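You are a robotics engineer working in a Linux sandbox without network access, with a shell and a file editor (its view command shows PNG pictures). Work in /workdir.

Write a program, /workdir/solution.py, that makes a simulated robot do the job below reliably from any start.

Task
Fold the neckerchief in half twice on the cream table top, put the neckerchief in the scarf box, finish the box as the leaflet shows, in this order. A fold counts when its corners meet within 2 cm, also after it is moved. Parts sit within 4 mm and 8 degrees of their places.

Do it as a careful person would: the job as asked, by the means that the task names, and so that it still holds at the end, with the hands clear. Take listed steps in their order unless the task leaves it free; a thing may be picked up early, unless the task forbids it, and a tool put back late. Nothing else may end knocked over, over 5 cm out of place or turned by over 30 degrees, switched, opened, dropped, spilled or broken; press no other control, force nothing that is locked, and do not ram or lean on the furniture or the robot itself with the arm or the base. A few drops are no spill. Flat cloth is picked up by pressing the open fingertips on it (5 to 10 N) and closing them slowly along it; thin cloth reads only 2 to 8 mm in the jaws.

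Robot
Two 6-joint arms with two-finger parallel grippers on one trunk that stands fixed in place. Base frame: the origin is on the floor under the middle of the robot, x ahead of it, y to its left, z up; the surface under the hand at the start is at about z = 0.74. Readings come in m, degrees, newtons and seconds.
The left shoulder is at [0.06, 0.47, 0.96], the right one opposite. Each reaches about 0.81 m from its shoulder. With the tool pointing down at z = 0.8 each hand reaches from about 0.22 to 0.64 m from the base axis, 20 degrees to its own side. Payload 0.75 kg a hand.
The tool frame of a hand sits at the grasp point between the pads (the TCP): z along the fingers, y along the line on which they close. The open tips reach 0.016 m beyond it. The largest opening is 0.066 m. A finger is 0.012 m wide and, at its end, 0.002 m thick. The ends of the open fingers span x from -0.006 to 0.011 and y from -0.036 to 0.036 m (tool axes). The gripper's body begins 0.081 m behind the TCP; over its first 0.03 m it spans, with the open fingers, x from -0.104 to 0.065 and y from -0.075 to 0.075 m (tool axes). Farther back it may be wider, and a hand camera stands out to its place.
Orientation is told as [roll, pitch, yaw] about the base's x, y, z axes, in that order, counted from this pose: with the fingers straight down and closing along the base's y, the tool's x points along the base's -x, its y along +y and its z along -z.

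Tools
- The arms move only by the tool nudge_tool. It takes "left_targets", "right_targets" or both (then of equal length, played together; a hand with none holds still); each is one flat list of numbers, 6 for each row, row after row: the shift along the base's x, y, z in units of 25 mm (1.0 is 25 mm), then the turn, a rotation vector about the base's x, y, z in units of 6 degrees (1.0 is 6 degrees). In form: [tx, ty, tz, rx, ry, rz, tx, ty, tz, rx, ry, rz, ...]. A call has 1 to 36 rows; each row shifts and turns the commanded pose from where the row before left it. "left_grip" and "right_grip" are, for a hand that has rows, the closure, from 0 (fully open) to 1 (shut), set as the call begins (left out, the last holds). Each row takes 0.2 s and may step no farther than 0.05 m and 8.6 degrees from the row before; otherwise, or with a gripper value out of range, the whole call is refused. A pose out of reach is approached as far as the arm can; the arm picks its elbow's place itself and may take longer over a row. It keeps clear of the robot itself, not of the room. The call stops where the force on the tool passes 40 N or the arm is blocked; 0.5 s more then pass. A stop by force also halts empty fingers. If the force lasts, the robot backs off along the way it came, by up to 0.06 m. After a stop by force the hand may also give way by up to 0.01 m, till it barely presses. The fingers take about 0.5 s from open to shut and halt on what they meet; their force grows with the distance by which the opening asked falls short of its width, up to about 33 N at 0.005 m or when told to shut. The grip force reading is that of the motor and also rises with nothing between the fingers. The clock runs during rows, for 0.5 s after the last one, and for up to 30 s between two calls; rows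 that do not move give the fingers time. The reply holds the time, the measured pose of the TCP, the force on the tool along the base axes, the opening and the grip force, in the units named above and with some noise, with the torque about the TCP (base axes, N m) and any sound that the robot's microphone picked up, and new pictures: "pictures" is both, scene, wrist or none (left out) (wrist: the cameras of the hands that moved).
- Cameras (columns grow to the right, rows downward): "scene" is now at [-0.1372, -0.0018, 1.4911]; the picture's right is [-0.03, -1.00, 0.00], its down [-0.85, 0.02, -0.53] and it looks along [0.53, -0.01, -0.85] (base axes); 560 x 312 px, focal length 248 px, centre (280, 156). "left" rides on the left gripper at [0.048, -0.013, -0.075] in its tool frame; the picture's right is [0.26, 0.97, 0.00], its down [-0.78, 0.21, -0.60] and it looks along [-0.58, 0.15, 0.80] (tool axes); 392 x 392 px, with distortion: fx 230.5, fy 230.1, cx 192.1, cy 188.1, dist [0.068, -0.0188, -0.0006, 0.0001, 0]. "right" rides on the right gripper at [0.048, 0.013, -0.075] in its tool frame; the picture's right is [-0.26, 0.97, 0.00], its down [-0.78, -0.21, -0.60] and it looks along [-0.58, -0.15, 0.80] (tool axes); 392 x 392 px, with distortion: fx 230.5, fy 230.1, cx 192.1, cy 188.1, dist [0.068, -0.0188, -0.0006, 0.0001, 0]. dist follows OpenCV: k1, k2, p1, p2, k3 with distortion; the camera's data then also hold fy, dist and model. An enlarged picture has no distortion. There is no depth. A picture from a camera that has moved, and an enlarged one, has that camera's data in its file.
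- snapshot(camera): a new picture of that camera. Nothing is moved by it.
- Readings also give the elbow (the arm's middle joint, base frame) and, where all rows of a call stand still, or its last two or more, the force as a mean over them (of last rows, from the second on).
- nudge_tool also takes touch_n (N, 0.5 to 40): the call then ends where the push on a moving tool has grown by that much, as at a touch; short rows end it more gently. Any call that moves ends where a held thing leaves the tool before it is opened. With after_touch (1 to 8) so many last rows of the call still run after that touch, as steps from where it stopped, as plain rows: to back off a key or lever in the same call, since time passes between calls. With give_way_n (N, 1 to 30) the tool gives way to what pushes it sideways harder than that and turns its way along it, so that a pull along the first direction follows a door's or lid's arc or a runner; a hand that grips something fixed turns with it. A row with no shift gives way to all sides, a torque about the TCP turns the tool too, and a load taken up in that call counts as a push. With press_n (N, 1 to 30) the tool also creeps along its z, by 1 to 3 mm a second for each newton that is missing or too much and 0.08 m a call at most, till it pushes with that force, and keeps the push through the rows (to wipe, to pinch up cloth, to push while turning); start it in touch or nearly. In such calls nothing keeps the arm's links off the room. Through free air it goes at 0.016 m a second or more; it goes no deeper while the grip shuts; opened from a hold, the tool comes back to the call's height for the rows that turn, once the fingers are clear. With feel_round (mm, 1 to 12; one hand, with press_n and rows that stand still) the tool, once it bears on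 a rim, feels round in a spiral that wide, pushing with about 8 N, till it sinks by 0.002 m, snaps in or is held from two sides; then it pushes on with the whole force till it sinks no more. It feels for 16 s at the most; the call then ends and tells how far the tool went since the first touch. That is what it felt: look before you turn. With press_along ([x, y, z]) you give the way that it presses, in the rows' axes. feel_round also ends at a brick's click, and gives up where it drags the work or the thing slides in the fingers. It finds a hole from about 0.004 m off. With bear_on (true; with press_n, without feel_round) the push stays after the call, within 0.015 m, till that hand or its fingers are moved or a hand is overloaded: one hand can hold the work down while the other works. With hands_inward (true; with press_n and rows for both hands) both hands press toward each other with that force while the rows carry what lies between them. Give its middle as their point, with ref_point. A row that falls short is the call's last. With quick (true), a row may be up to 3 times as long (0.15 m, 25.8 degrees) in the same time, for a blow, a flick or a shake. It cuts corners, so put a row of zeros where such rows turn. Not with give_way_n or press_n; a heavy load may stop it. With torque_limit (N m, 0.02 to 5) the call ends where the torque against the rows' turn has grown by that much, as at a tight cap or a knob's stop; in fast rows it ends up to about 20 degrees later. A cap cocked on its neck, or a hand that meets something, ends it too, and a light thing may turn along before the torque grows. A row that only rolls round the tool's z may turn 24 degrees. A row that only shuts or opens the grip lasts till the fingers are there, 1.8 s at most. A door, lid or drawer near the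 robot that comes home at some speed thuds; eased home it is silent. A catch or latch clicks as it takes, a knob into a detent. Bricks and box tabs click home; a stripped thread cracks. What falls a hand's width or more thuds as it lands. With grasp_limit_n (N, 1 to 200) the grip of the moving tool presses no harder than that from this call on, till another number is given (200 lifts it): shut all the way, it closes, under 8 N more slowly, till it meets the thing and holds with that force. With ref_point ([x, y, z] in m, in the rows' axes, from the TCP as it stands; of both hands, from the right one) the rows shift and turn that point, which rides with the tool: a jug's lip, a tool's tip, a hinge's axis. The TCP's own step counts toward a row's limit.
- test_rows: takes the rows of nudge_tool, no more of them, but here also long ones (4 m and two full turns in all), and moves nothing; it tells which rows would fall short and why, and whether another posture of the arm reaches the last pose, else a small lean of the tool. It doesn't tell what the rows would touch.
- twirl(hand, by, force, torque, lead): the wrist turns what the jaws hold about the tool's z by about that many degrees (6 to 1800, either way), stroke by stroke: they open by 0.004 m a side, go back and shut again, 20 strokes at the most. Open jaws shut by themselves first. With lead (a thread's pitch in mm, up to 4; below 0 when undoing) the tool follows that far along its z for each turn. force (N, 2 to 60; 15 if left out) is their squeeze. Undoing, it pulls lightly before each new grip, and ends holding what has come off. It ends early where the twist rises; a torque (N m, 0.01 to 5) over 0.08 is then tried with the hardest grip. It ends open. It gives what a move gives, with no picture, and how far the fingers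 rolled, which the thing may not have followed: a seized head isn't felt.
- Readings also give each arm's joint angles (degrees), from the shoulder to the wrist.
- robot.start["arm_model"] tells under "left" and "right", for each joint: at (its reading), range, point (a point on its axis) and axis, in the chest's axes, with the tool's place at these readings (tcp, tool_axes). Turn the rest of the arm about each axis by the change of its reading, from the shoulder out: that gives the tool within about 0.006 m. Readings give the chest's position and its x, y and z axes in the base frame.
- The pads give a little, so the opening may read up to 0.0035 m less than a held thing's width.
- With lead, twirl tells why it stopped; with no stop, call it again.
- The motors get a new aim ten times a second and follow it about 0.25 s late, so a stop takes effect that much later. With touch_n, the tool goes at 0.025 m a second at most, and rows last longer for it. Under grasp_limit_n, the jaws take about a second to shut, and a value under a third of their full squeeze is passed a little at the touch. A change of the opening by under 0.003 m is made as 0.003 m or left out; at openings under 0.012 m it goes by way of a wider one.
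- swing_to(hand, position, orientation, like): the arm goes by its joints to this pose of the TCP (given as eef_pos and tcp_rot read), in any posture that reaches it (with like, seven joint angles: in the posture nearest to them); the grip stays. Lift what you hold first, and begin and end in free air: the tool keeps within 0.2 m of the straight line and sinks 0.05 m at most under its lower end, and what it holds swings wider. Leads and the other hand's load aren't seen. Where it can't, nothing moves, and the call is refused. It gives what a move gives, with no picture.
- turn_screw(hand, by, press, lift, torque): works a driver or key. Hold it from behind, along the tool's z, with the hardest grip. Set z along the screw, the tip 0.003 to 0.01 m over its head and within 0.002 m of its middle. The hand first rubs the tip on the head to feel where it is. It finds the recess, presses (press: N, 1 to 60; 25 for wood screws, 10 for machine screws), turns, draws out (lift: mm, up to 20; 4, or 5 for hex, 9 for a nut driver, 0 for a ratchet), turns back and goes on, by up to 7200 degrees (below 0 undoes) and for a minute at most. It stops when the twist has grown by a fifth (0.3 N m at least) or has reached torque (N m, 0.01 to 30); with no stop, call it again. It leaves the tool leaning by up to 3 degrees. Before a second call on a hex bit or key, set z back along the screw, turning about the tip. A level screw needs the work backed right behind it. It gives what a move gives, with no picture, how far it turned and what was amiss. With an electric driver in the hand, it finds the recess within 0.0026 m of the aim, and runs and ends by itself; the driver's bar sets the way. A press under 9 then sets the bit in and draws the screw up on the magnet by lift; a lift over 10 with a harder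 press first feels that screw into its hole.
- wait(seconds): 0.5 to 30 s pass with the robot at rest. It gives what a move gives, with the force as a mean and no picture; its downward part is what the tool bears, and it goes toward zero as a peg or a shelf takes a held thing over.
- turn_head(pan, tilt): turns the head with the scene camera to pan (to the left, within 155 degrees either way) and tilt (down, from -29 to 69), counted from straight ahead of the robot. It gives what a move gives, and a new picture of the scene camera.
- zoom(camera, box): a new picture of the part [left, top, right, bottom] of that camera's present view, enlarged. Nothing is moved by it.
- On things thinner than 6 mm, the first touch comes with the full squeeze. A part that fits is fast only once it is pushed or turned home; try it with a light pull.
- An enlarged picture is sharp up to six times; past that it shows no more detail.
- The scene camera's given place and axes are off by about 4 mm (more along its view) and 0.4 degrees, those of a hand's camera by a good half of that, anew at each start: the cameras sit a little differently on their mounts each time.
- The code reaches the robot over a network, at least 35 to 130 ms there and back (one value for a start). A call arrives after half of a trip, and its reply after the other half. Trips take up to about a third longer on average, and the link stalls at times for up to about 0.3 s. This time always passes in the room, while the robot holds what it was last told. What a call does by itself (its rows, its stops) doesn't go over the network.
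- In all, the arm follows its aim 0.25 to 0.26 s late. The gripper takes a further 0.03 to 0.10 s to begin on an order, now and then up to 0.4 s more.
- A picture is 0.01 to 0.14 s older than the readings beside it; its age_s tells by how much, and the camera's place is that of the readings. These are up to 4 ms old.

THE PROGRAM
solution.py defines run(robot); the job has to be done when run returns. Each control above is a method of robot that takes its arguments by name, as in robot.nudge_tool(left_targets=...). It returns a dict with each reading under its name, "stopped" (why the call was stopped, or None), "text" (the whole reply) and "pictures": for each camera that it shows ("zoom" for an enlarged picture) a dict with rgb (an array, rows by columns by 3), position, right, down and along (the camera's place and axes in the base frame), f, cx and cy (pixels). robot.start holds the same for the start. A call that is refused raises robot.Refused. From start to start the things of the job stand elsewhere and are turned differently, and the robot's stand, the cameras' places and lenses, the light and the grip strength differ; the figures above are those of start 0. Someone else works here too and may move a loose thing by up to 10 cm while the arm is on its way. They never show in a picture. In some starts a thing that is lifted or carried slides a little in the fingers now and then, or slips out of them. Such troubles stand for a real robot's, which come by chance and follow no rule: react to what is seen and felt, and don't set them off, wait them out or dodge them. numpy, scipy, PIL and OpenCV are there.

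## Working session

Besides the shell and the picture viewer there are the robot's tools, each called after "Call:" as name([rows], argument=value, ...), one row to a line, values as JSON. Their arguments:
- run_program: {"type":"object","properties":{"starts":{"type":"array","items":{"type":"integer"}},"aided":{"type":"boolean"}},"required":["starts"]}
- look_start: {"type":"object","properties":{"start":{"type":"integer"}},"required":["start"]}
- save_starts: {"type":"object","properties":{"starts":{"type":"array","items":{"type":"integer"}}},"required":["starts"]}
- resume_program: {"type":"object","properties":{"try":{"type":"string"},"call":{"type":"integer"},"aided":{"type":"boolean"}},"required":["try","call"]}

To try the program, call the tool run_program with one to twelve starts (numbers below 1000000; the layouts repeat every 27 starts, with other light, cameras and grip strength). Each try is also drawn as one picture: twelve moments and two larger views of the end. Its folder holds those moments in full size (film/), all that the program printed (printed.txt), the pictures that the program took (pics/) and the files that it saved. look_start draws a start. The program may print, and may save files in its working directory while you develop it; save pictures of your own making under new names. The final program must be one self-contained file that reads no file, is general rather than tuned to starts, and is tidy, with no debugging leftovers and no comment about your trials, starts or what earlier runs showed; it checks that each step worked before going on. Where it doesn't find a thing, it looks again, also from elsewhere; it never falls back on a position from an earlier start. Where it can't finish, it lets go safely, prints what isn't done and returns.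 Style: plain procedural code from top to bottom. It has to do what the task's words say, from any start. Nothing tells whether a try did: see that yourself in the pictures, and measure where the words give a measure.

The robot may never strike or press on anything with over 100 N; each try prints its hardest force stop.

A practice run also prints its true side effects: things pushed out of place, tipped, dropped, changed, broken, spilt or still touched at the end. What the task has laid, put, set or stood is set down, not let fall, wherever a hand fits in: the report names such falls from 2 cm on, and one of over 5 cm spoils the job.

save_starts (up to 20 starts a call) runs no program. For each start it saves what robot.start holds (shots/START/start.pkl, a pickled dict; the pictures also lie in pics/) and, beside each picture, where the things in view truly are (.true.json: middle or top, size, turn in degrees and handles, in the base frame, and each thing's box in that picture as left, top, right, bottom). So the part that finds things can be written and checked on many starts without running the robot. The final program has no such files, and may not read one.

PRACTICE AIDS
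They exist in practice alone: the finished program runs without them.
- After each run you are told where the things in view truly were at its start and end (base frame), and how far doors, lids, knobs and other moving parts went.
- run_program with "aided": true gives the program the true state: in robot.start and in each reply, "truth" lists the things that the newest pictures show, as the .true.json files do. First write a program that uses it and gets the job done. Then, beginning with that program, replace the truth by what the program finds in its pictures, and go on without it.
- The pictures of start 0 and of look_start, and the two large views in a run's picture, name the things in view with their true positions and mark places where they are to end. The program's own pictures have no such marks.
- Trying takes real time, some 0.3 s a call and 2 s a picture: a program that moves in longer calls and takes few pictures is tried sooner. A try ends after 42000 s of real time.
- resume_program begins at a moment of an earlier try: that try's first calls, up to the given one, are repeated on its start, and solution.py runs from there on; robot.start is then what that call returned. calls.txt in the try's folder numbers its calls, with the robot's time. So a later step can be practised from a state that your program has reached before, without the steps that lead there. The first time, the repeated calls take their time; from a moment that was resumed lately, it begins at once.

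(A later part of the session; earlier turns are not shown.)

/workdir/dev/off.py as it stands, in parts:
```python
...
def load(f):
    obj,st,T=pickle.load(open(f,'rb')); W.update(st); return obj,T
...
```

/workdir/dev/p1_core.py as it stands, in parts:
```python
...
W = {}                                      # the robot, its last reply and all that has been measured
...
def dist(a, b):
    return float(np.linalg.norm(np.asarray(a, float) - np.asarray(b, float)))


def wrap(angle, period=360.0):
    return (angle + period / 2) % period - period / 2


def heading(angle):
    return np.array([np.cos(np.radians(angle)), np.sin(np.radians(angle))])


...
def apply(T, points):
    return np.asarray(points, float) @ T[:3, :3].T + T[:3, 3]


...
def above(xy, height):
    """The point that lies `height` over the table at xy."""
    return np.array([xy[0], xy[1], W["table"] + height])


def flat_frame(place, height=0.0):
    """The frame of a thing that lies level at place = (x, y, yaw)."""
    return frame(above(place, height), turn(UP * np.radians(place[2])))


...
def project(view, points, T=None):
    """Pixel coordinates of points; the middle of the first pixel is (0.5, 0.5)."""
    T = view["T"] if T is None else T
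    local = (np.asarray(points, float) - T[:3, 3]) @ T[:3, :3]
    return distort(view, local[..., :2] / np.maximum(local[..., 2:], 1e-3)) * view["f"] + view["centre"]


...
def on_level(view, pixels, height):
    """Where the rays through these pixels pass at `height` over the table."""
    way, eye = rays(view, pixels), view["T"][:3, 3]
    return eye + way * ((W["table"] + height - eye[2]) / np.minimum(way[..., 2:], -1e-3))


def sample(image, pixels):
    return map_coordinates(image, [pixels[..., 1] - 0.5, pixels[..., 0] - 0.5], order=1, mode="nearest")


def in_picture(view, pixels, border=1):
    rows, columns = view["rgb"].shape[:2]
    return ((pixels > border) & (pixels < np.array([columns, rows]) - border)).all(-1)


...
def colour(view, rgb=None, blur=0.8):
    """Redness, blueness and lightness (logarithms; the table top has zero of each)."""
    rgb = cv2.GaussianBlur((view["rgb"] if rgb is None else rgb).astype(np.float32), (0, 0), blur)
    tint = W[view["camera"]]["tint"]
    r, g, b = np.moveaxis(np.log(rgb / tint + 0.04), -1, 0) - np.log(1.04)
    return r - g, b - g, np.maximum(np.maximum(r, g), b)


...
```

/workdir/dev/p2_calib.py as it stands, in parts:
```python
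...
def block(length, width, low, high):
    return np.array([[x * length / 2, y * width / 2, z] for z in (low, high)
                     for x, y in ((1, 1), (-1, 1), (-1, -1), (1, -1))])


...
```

View /workdir/tmp/a.png

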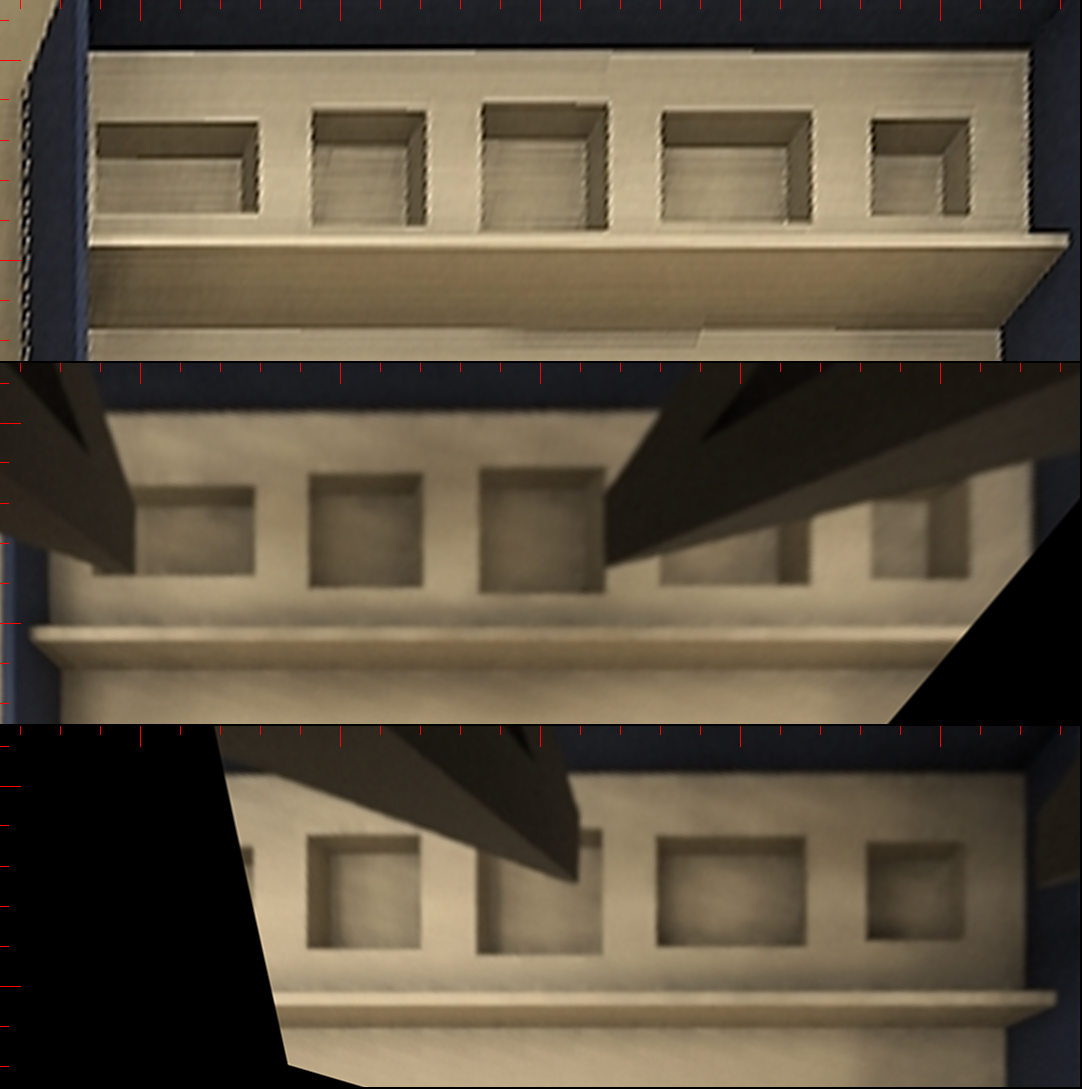

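```bash
cd /workdir
cat > tmp/v.py <<'E'
import sys; sys.path.insert(0,'/workdir/dev')
from off import *
import matplotlib
names=('scent bottle','cedar block','ring case','guest soap','lip balm')
S={n:set() for n in names+('scarf box lid','leaflet')}
for s in range(40):
    for t in json.load(open(f'shots/{s}/pics/000_scene.true.json'))['things']:
        if t['name'] in S: S[t['name']].add(tuple(t['size']))
print(S)
E
python3 tmp/v.py 2>&1 | tail -1; sed -i '/matplotlib/d' tmp/v.py; cat >> tmp/v.py <<'E'
img=np.full((700,900,3),255,np.uint8)
def put(r,b,c): 
    for x,y in zip(r,b): cv2.circle(img,(int(300+x*250),int(250-y*200)),1,c,-1)
cols=dict(zip(names,((255,100,200),(140,70,20),(0,160,0),(120,0,220),(220,190,0))))
rng=np.random.default_rng(0)
for d in sorted(glob.glob('runs/037*')):
    V,T=load(glob.glob(d+'/*_x.pkl')[0]); off=np.r_[W['box'][:2]-T['scarf box']['centre'][:2],0] if 'scarf box' in T else 0
    for v in V:
        r,b,l=colour(v)
        for n in names:
            P=np.array(T[n]['centre'])+off+rng.uniform(-1,1,(40,3))*.007
            px=project(v,P)
            if in_picture(v,px,5).all() and (v['camera']=='scene' or v.get('name')==n): put(sample(r,px),sample(b,px),cols[n])
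    v=W['overview']; r,b,l=colour(v)
    px=project(v,np.array(T['neckerchief']['centre'])+rng.uniform(-1,1,(200,3))*.04); put(sample(r,px),sample(b,px),(255,0,0))
    px=project(v,above(W['lid'],.022)+rng.uniform(-1,1,(300,3))*[.1,.1,0]); put(sample(r,px),sample(b,px),(0,0,120))
for k in range(-2,5):
    cv2.line(img,(300+k*125,0),(300+k*125,700),(200,200,200)); cv2.line(img,(0,250+k*100),(900,250+k*100),(200,200,200))
cv2.circle(img,(300,250),5,(0,0,0)); cv2.imwrite('tmp/a.png',img[...,::-1])
E
python3 tmp/v.py
```

```text
ModuleNotFoundError: No module named 'matplotlib'
{'scent bottle': {(0.039, 0.021, 0.033)}, 'cedar block': {(0.027, 0.027, 0.031)}, 'ring case': {(0.03, 0.03, 0.03)}, 'guest soap': {(0.036, 0.026, 0.028)}, 'lip balm': {(0.023, 0.023, 0.029)}, 'scarf box lid': {(0.258, 0.318, 0.052)}, 'leaflet': {(0.42, 0.193, 0.265)}}
```

View /workdir/tmp/a.png

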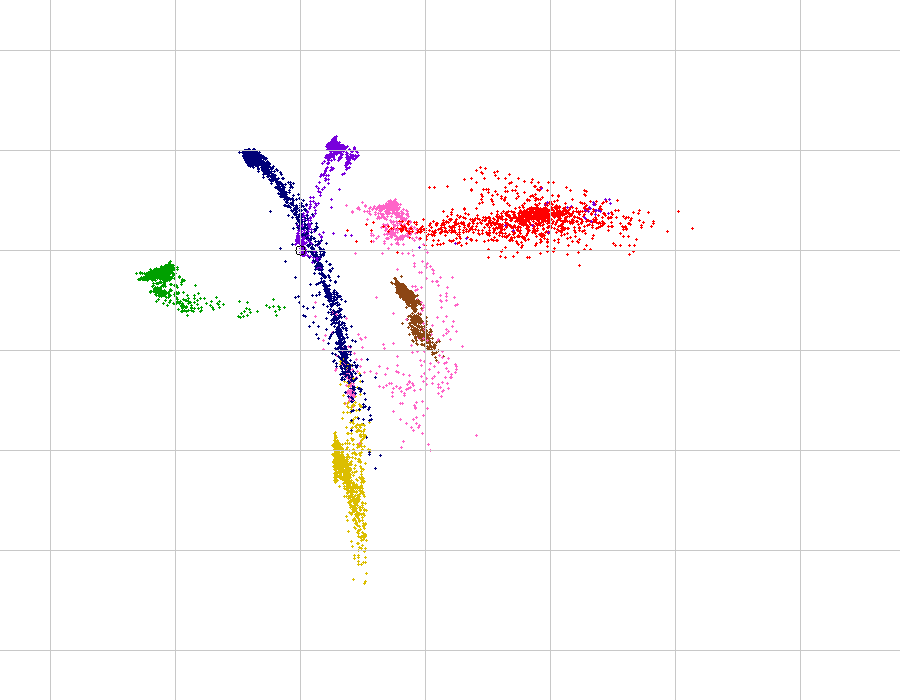

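```bash
cd /workdir; cat > dev/p3_see.py <<'E'


# ---------------------------------------------------------------- finding the gifts

# In the leaflet's order: the body's size, its redness and blueness, and its pocket's place across the box.
GIFTS = {
    "scent bottle": ((0.039, 0.021, 0.024), (0.36, 0.19), 0.0905),
    "cedar block": ((0.027, 0.027, 0.031), (0.44, -0.27), 0.0428),
    "ring case": ((0.030, 0.030, 0.030), (-0.55, -0.12), -0.0010),
    "guest soap": ((0.036, 0.026, 0.028), (0.15, 0.50), -0.0490),
    "lip balm": ((0.023, 0.023, 0.029), (0.17, -1.10), -0.0945),
}
ROUNDING = 0.002                            # radius of the gifts' edges
COMPASS = np.array([heading(angle) for angle in range(0, 360, 10)])


def gift_mask(view, name):
    """The pixels that have the gift's colour."""
    if "colour" not in view:
        view["colour"] = colour(view, blur=0.6)
    red, blue, light = view["colour"]
    own = np.array(GIFTS[name][1])
    share = (red * own[0] + blue * own[1]) / (own @ own)
    aside = abs(red * own[1] - blue * own[0]) / np.linalg.norm(own)
    mask = (share > 0.5) & (share < 1.8) & (aside < 0.08 + 0.11 * share) & (light > -2.2)
    if name == "scent bottle":              # red cloth next to white looks pink
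        mask &= cv2.dilate((red > 0.72).astype(np.uint8), np.ones((5, 5))) == 0
    return cv2.morphologyEx(mask.astype(np.uint8), cv2.MORPH_OPEN, np.ones((2, 2)), anchor=(0, 0)) & mask


def pixel_size(view, point):
    return dist(view["T"][:3, 3], point) / view["f"][0]


def gift_patches(view, name):
    """Patches of the gift's colour and of about its size, likeliest first: (score, xy, pixels)."""
    size, own, _ = GIFTS[name]
    mask = gift_mask(view, name)
    gap_px = int(np.ceil(0.007 / pixel_size(view, on_level(view, view["centre"], 0.0)))) if name == "guest soap" else 1
    count, labels = cv2.connectedComponents(cv2.dilate(mask, np.ones((2 * min(gap_px, 20) + 1,) * 2)))
    patches = []
    for label in range(1, count):
        rows, columns = np.nonzero((labels == label) & (mask > 0))
        if len(rows) < 12:
            continue
        pixels = np.c_[columns, rows] + 0.5
        xy = on_level(view, pixels.mean(0), size[2] / 2)[:2]
        whole = project(view, apply(flat_frame([*xy, 20]), block(*size[:2], 0, size[2])))
        areas = [cv2.contourArea(cv2.convexHull(p.astype(np.float32))) for p in (pixels, whole)]
        off = dist([np.median(part[rows, columns]) for part in view["colour"][:2]], own)
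        if 0.2 < areas[0] / areas[1] < 1.5 and len(rows) > 0.4 * areas[0] and off < 0.25:
            patches.append((abs(np.log(areas[0] / areas[1] / 0.85)) + 5 * off, xy, pixels))
    return sorted(patches, key=lambda patch: patch[0])


def spread_of(view, points, rounding=0.0):
    """How far the picture of these points reaches in each direction, in pixels."""
    return (project(view, points) @ COMPASS.T).max(0) + rounding / pixel_size(view, points.mean(0))


def gift_misses(view, size, T, pixels):
    """By how much a gift's outline in the picture passes that of its model at the frame T."""
    core = block(size[0] - 2 * ROUNDING, size[1] - 2 * ROUNDING, ROUNDING, size[2] - ROUNDING)
    seen = (pixels @ COMPASS.T).max(0) + 0.5
    return (seen - spread_of(view, apply(T, core), ROUNDING)) * pixel_size(view, T[:3, 3])


def lenient(misses):
    """Misses in millimetres, weighted so that a hidden part of an outline counts for little."""
    mm = misses * 1000
    return np.where(mm > 0, np.sqrt(2 * (np.hypot(1, mm) - 1)), -0.7 * np.sqrt(np.log1p((mm / 0.7) ** 2)))


def fit_gift(view, size, xy, pixels, height=0.0):
    """The place (x, y, yaw of the long side) that explains a patch best, and how badly it does."""
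    fits = [least_squares(lambda p: lenient(gift_misses(view, size, flat_frame(p, height), pixels)), [*xy, yaw],
                          x_scale=[1e-3, 1e-3, 3.0], max_nfev=20)
            for yaw in range(0, 90 if size[0] == size[1] else 180, 30)]
    best = min(fits, key=lambda fit: fit.cost)
    return best.x, float(np.sqrt(np.mean(best.fun ** 2)))
E
cat > tmp/v.py <<'E'
import sys; sys.path.insert(0,'/workdir/dev')
from off import *
import time
R={}
for d in sorted(glob.glob('runs/037*')):
    V,T=load(glob.glob(d+'/*_x.pkl')[0]); off=(W['box'][:2]-T['scarf box']['centre'][:2]+W['lid'][:2]-T['scarf box lid']['centre'][:2])/2
    for k,n in enumerate(GIFTS):
        res=[]
        for v in [V[k]]+[v for v in V if v.get('name')==n]:
            t0=time.time(); P=gift_patches(v,n)
            if not P: res.append('NONE'); continue
            p,c=fit_gift(v,GIFTS[n][0],*P[0][1:]); per=90 if GIFTS[n][0][0]==GIFTS[n][0][1] else 180
            e=(p[:2]-off-T[n]['centre'][:2])*1000
            m=gift_misses(v,GIFTS[n][0],flat_frame(p),P[0][2])*1000
            res.append('%d s%.2f e %4.1f %4.1f yaw %5.1f c %.2f m %4.1f'%(len(P),P[0][0],*e,wrap(p[2]-T[n]['yaw'],per),c,np.median(m)))
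        R.setdefault(n,[]).append(d[-2:]+' '+' | '.join(res))
for n in R: print(n); print('\n'.join(R[n]))
print(time.time()-t0)
E
python3 tmp/v.py
```

```text
scent bottle
12 1 s0.22 e  0.7  0.6 yaw  -1.3 c 0.63 m -0.7 | 3 s0.13 e -2.4 -1.1 yaw  -0.7 c 0.51 m -0.4
15 1 s0.55 e  0.6  1.0 yaw  -1.1 c 0.57 m -0.7 | 2 s0.19 e -0.6  0.4 yaw   0.5 c 0.81 m -0.5
21 1 s0.46 e  1.9  1.2 yaw   7.8 c 0.73 m -0.7 | 2 s0.24 e  0.7 -1.1 yaw  -1.8 c 0.70 m -0.6
25 1 s0.50 e  3.4 -0.1 yaw  -1.4 c 0.65 m -0.6 | 2 s0.50 e  0.5 -3.0 yaw  -1.2 c 0.44 m -0.5
t3 1 s0.17 e  1.1  1.0 yaw   0.9 c 0.70 m -0.8 | 1 s0.22 e  1.7 -1.5 yaw   0.9 c 0.82 m -0.8
t8 1 s0.64 e  2.0  0.3 yaw   0.5 c 0.59 m -0.7 | 1 s0.12 e  4.8 -0.7 yaw  -1.7 c 0.84 m -0.7
cedar block
12 1 s0.21 e -0.4  1.8 yaw   0.3 c 0.57 m -0.6 | 2 s0.16 e -2.7  0.1 yaw   0.4 c 0.57 m -0.8
15 1 s0.33 e -1.1  1.3 yaw   3.8 c 0.59 m -0.6 | 2 s0.27 e -1.1  1.4 yaw  -0.6 c 0.59 m -0.5
21 1 s0.09 e  2.2  0.4 yaw  -1.2 c 0.64 m -0.5 | 2 s0.28 e -0.0 -0.9 yaw  -0.1 c 0.60 m -0.5
25 1 s0.14 e  2.3 -0.1 yaw  -1.8 c 0.65 m -0.6 | 2 s0.08 e -1.0 -0.6 yaw   0.4 c 0.54 m -0.6
t3 1 s0.42 e  0.5  1.8 yaw  -1.8 c 0.67 m -0.6 | 3 s0.19 e -1.2  0.8 yaw   0.8 c 0.55 m -0.6
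t8 1 s0.27 e  1.9  0.1 yaw   0.2 c 0.59 m -0.5 | 3 s0.18 e  0.8  0.0 yaw   0.2 c 0.62 m -0.5
ring case
12 1 s0.50 e 16.4  4.9 yaw   2.3 c 1.16 m -1.1 | 1 s0.23 e -3.3  0.4 yaw  -0.7 c 1.00 m -1.0
15 2 s0.88 e 23.7 15.6 yaw  -0.4 c 1.15 m -0.4 | 1 s0.20 e -1.7  1.3 yaw  -3.0 c 0.85 m -1.0
21 1 s0.13 e -0.1  1.5 yaw  -0.3 c 0.85 m -0.9 | 1 s0.18 e  1.8 -3.8 yaw  -4.6 c 1.01 m -1.5
25 1 s0.24 e  1.9  0.0 yaw  16.0 c 0.93 m -1.8 | 1 s0.50 e 11.2  6.4 yaw  29.7 c 1.25 m -4.2
t3 1 s0.23 e  4.0  2.2 yaw  -2.5 c 0.97 m -2.1 | 1 s0.28 e  4.7 -1.4 yaw  -5.1 c 1.04 m -1.3
t8 1 s0.39 e 14.4  1.3 yaw  -1.3 c 1.11 m -1.0 | 1 s0.25 e  5.6 -3.6 yaw   2.8 c 1.00 m -0.5
guest soap
12 1 s0.42 e  2.6  1.6 yaw   1.5 c 0.64 m -0.7 | 1 s0.18 e  0.7  1.0 yaw   0.5 c 0.50 m -0.5
15 1 s0.17 e  2.9  1.3 yaw  -0.7 c 0.63 m -0.7 | 1 s0.06 e  0.8  2.4 yaw   1.4 c 0.63 m -0.9
21 1 s0.31 e  0.3  0.5 yaw   1.2 c 0.68 m -0.6 | 1 s0.14 e  3.0  1.5 yaw  -0.5 c 0.62 m -0.5
25 1 s0.12 e  1.5  0.0 yaw   4.5 c 0.63 m -0.6 | 1 s0.14 e -0.1  1.7 yaw  -0.0 c 0.46 m -0.4
t3 1 s0.43 e  1.1  2.0 yaw   2.4 c 0.74 m -1.1 | 1 s0.10 e  0.9  3.6 yaw   0.3 c 0.58 m -0.5
t8 1 s0.88 e 11.0 -3.5 yaw -73.5 c 1.16 m -2.8 | 1 s0.26 e -1.8  1.0 yaw   1.4 c 0.92 m -0.6
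lip balm
12 1 s0.46 e  1.8 -0.3 yaw  -1.2 c 0.77 m -0.5 | 1 s0.21 e  1.9  0.0 yaw  -0.0 c 0.66 m -0.6
15 1 s0.46 e  2.0  1.9 yaw  -2.1 c 0.76 m -0.5 | 1 s0.35 e -0.2  1.1 yaw   0.4 c 0.50 m -0.5
21 1 s0.26 e  0.5  0.1 yaw   4.7 c 0.67 m -0.7 | 1 s0.29 e  1.1 -0.1 yaw   1.5 c 0.63 m -0.6
25 1 s0.50 e  1.8 -0.2 yaw   1.1 c 0.78 m -1.2 | 1 s0.20 e -0.8  0.1 yaw  -0.3 c 0.54 m -0.5
t3 1 s0.24 e  0.9  1.1 yaw  -6.5 c 0.70 m -0.9 | 1 s0.19 e  0.9  2.4 yaw   2.7 c 0.73 m -0.9
t8 1 s0.19 e  1.0 -0.4 yaw  -2.1 c 0.60 m -0.5 | 1 s0.26 e  0.1  0.9 yaw  -0.1 c 0.57 m -0.7
0.04815340042114258
```

```bash
cd /workdir; python3 - <<'E'
s=open('dev/p3_see.py').read()
s=s.replace('''    gap_px = int(np.ceil(0.007 / pixel_size(view, on_level(view, view["centre"], 0.0)))) if name == "guest soap" else 1
    count, labels = cv2.connectedComponents(cv2.dilate(mask, np.ones((2 * min(gap_px, 20) + 1,) * 2)))
''','''    band = (0.014 if name == "guest soap" else 0.005) / pixel_size(view, on_level(view, view["centre"], 0.02))
    count, labels = cv2.connectedComponents(cv2.dilate(mask, np.ones((int(np.clip(band, 3, 45)),) * 2)))
''')
s=s.replace('''    return cv2.morphologyEx(mask.astype(np.uint8), cv2.MORPH_OPEN, np.ones((2, 2)), anchor=(0, 0)) & mask''','''    return cv2.morphologyEx(mask.astype(np.uint8), cv2.MORPH_OPEN, cv2.getStructuringElement(cv2.MORPH_CROSS, (3, 3)))''')
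s=s.replace("mask = (share > 0.5) &","mask = (share > 0.42) &").replace("aside < 0.08 + 0.11 * share","aside < 0.08 + 0.14 * share")
open('dev/p3_see.py','w').write(s)
s=open('tmp/v.py').read()
s=s.replace("R={}","R={}; ims=[]").replace("            res.append('%d","""            c0=P[0][2].mean(0); z=3 if v['camera']=='scene' else 2; M=np.array([[z,0,80-z*(c0[0]-.5)],[0,z,80-z*(c0[1]-.5)]])
            im=cv2.warpAffine(v['rgb'],M,(160,160),flags=cv2.INTER_CUBIC); mk=cv2.warpAffine(gift_mask(v,n),M,(160,160),flags=cv2.INTER_NEAREST)
            cv2.drawContours(im,cv2.findContours(mk,cv2.RETR_LIST,1)[0],-1,(0,0,0),1)
            h=cv2.convexHull(((project(v,apply(flat_frame(p),block(*GIFTS[n][0][:2],0,GIFTS[n][0][2])))-c0)*z+80).astype(np.int32)); cv2.polylines(im,[h],True,(0,255,255),1); ims.append(im)
            res.append('%d""")
s+="\nmontage('tmp/a.png',ims[:40],10)"
open('tmp/v.py','w').write(s)
E
python3 tmp/v.py | grep -A7 -E "ring|soap"
```

```text
ring case
12 1 s0.04 e  1.0  1.8 yaw  -1.8 c 0.77 m -1.3 | 1 s0.19 e -0.2 -1.3 yaw   8.9 c 0.99 m -2.0
15 1 s0.11 e -1.9  1.7 yaw   0.1 c 0.57 m -0.7 | 1 s0.37 e -1.9  2.2 yaw  -1.0 c 0.41 m -0.3
21 1 s0.13 e  0.3  1.4 yaw  -0.4 c 0.68 m -0.5 | 1 s0.11 e -0.3  0.2 yaw   0.7 c 0.63 m -0.9
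25 1 s0.20 e  1.4 -0.5 yaw   8.2 c 0.82 m -1.3 | 1 s0.38 e 10.5  6.2 yaw  28.9 c 1.22 m -4.0
t3 1 s0.19 e -0.5 -0.2 yaw  -0.1 c 0.79 m -0.8 | 1 s0.21 e -0.7  0.2 yaw   0.5 c 0.92 m -0.5
t8 1 s0.10 e  0.8  0.1 yaw  -0.8 c 0.68 m -0.7 | 1 s0.10 e  1.8 -0.7 yaw  -1.4 c 0.74 m -1.0
guest soap
12 1 s0.39 e  1.3  1.2 yaw   0.3 c 0.37 m -0.3 | 1 s0.29 e  0.7  1.1 yaw   0.1 c 0.18 m -0.1
15 1 s0.26 e  2.0  0.8 yaw   0.6 c 0.33 m -0.3 | 1 s0.15 e  0.9  2.7 yaw   1.9 c 0.41 m -0.3
21 1 s0.29 e  0.8  0.4 yaw   0.6 c 0.45 m -0.5 | 1 s0.22 e  2.8  1.5 yaw  -0.8 c 0.27 m -0.2
25 1 s0.20 e  0.9 -0.6 yaw  -0.0 c 0.34 m -0.3 | 1 s0.23 e -0.1  1.9 yaw  -0.0 c 0.28 m  0.1
t3 1 s0.37 e  1.2  1.2 yaw  -0.3 c 0.49 m -0.5 | 1 s0.20 e  0.7  3.8 yaw  -0.1 c 0.29 m -0.0
t8 1 s0.81 e  2.7 -0.7 yaw  16.1 c 1.11 m -1.9 | 1 s0.23 e -1.4  0.7 yaw   0.7 c 0.80 m -0.4
lip balm
```

View /workdir/tmp/a.png

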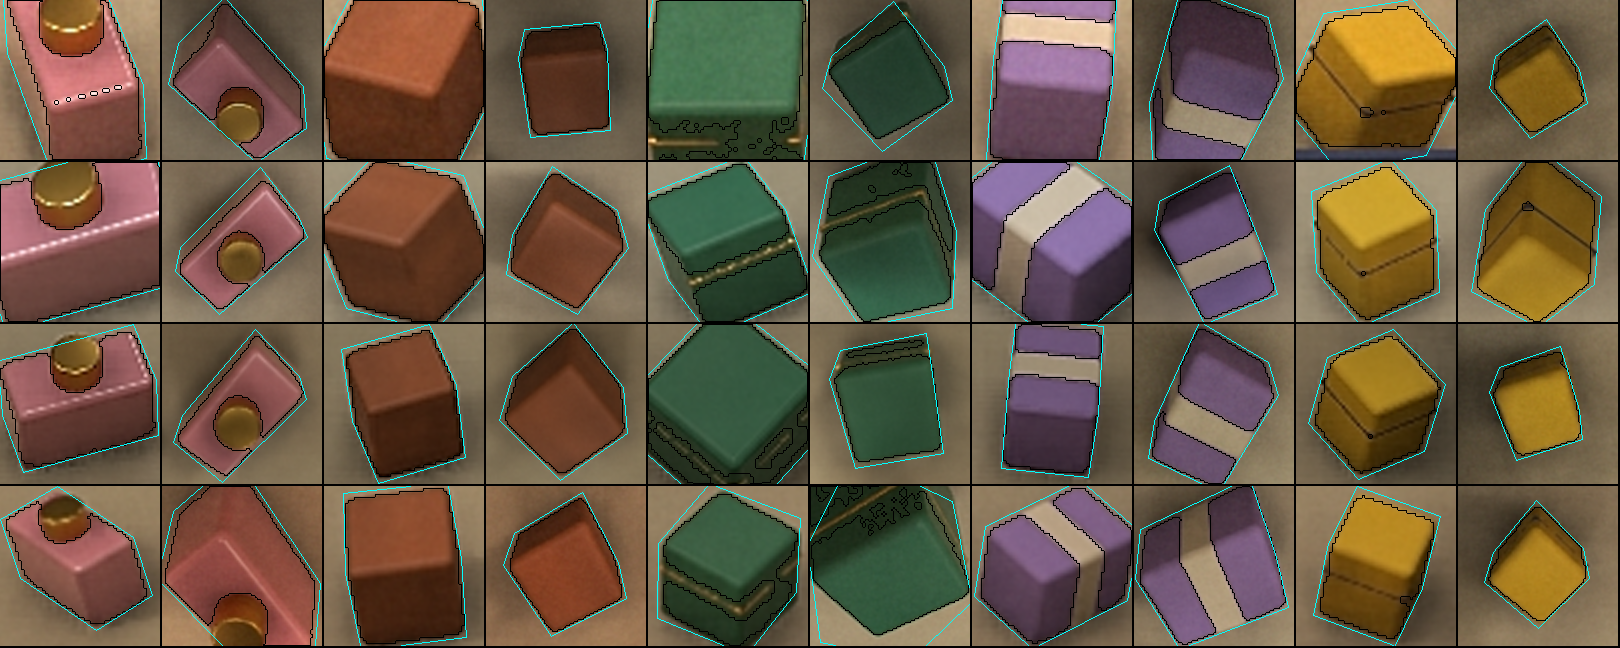

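```bash
cd /workdir; python3 - <<'E'
s=open('dev/p3_see.py').read()
a=s.index("# In the leaflet's"); b=s.index("ROUNDING =")
s=s[:a]+'''# In the leaflet's order: the body's size, its redness and blueness, the hues (directions in the plane of these
# two) that it shows in light and shade, and its pocket's place across the box.
GIFTS = {
    "scent bottle": ((0.0385, 0.0205, 0.024), (0.36, 0.19), (-5, 48), 0.0905),
    "cedar block": ((0.0265, 0.0265, 0.031), (0.44, -0.27), (-52, -15), 0.0428),
    "ring case": ((0.0295, 0.0295, 0.030), (-0.50, -0.14), (160, 245), -0.0010),
    "guest soap": ((0.036, 0.026, 0.028), (0.15, 0.50), (45, 95), -0.0490),
    "lip balm": ((0.023, 0.023, 0.029), (0.17, -1.10), (-92, -66), -0.0945),
}
'''+s[b:]
a=s.index("    own = np.array(GIFTS"); b=s.index('    if name == "scent bottle"')
s=s[:a]+'''    _, own, (first, last), _ = GIFTS[name]
    share = np.hypot(red, blue) / np.linalg.norm(own)
    mask = ((np.degrees(np.arctan2(blue, red)) - first) % 360 < last - first) & (share > 0.4) & (share < 1.8)
'''+s[b:]
s=s.replace("size, own, _ = GIFTS[name]","size, own = GIFTS[name][:2]").replace('red, blue, light = view["colour"]','red, blue, _ = view["colour"]')
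open('dev/p3_see.py','w').write(s)
E
python3 tmp/v.py
```

```text
scent bottle
12 1 s0.29 e  0.1  0.7 yaw  -0.3 c 0.23 m -0.0 | 2 s0.12 e -2.4 -0.5 yaw  -0.3 c 0.66 m  0.6
15 1 s0.81 e  0.3  0.3 yaw   0.1 c 0.28 m  0.2 | 2 s0.09 e  1.2  0.2 yaw  -2.5 c 0.64 m -0.4
21 1 s0.75 e  1.0  0.7 yaw   0.8 c 0.30 m -0.1 | 2 s0.10 e -0.1 -0.2 yaw  -1.5 c 0.49 m  0.3
25 1 s0.64 e  2.0 -0.9 yaw   1.8 c 0.48 m  0.2 | 2 s0.60 e  0.2 -2.9 yaw  -0.7 c 0.55 m  0.5
t3 1 s0.49 e -0.0  0.1 yaw   0.4 c 0.38 m -0.1 | 1 s0.09 e -0.4 -0.4 yaw   1.2 c 0.38 m  0.2
t8 1 s0.77 e  1.9 -0.0 yaw  -1.0 c 0.30 m  0.1 | 1 s0.15 e  2.4 -0.2 yaw  -1.2 c 0.43 m  0.2
cedar block
12 1 s0.29 e -1.1  1.3 yaw  -0.1 c 0.16 m -0.1 | 1 s0.20 e -2.6  0.3 yaw  -0.2 c 0.29 m  0.2
15 1 s0.39 e -1.9  0.6 yaw  -0.1 c 0.23 m  0.1 | 2 s0.37 e -1.3  1.4 yaw  -0.3 c 0.25 m  0.2
21 1 s0.19 e  0.9 -0.4 yaw   0.2 c 0.17 m  0.0 | 2 s0.39 e -0.2 -0.7 yaw   0.1 c 0.28 m  0.1
25 1 s0.23 e  0.8 -0.7 yaw  -0.4 c 0.27 m -0.1 | 2 s0.18 e -1.1 -0.4 yaw   0.3 c 0.40 m  0.2
t3 1 s0.50 e -0.8  0.6 yaw   0.8 c 0.21 m -0.1 | 2 s0.23 e -1.3  1.0 yaw  -0.5 c 0.28 m  0.2
t8 1 s0.33 e  0.6 -0.8 yaw   1.1 c 0.23 m  0.1 | 2 s0.26 e  0.5  0.1 yaw  -0.1 c 0.30 m  0.0
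ring case
12 1 s0.27 e -0.4  1.2 yaw  -0.0 c 0.32 m -0.2 | 1 s0.23 e -1.7  0.3 yaw   1.2 c 0.27 m -0.1
15 1 s0.27 e -2.3  1.4 yaw   1.0 c 0.30 m -0.0 | 1 s0.23 e -2.7  2.0 yaw   0.7 c 0.23 m  0.1
21 1 s0.33 e  0.2  1.4 yaw  -1.1 c 0.14 m  0.1 | 1 s0.41 e -0.6  0.5 yaw   0.2 c 0.32 m -0.1
25 1 s0.23 e  0.1 -0.7 yaw  -0.7 c 0.49 m -0.5 | 1 s0.24 e -1.6  1.2 yaw  -0.3 c 0.73 m  0.1
t3 1 s0.26 e -0.1 -0.1 yaw  -0.1 c 0.29 m -0.2 | 1 s0.36 e  0.1  0.0 yaw   1.4 c 0.27 m -0.2
t8 1 s0.30 e  0.6  0.2 yaw   0.2 c 0.20 m -0.0 | 1 s0.20 e  1.5 -0.1 yaw  -0.4 c 0.41 m -0.4
guest soap
12 1 s0.39 e  1.3  1.1 yaw   0.5 c 0.28 m -0.2 | 1 s0.29 e  0.7  1.1 yaw   0.1 c 0.20 m -0.1
15 1 s0.27 e  2.0  0.8 yaw   0.5 c 0.33 m -0.3 | 1 s0.16 e  1.0  2.8 yaw   1.9 c 0.38 m -0.2
21 1 s0.29 e  0.7  0.3 yaw   0.8 c 0.39 m -0.4 | 1 s0.23 e  2.7  1.5 yaw  -0.9 c 0.25 m -0.1
25 1 s0.21 e  0.9 -0.5 yaw  -0.5 c 0.30 m -0.2 | 1 s0.24 e -0.1  1.9 yaw   0.0 c 0.28 m  0.1
t3 1 s0.37 e  1.2  1.3 yaw  -0.1 c 0.50 m -0.5 | 1 s0.21 e  0.7  3.8 yaw  -0.3 c 0.30 m  0.0
t8 1 s0.78 e  2.9 -0.8 yaw  15.7 c 1.08 m -1.7 | 1 s0.22 e -1.5  0.7 yaw   0.8 c 0.80 m -0.4
lip balm
12 1 s0.44 e  2.2 -0.5 yaw   1.1 c 0.55 m -0.3 | 1 s0.17 e  1.7  0.2 yaw   1.4 c 0.39 m -0.3
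15 1 s0.53 e -0.2  0.8 yaw  -1.0 c 0.46 m -0.5 | 1 s0.31 e -0.2  1.3 yaw  -0.3 c 0.20 m -0.0
21 1 s0.22 e -0.2  0.1 yaw   1.1 c 0.18 m -0.1 | 1 s0.43 e  1.0  0.2 yaw   1.4 c 0.33 m -0.0
25 1 s0.46 e  0.3 -0.7 yaw   0.5 c 0.48 m -0.6 | 1 s0.30 e -0.7  0.3 yaw  -0.7 c 0.35 m  0.1
t3 1 s0.20 e  0.3  0.9 yaw   0.3 c 0.28 m -0.2 | 1 s0.13 e  0.6  2.3 yaw   1.5 c 0.44 m -0.4
t8 1 s0.08 e -0.5 -0.4 yaw  -0.0 c 0.20 m -0.1 | 1 s0.21 e  0.2  1.3 yaw   0.5 c 0.26 m -0.1
0.03463864326477051
```

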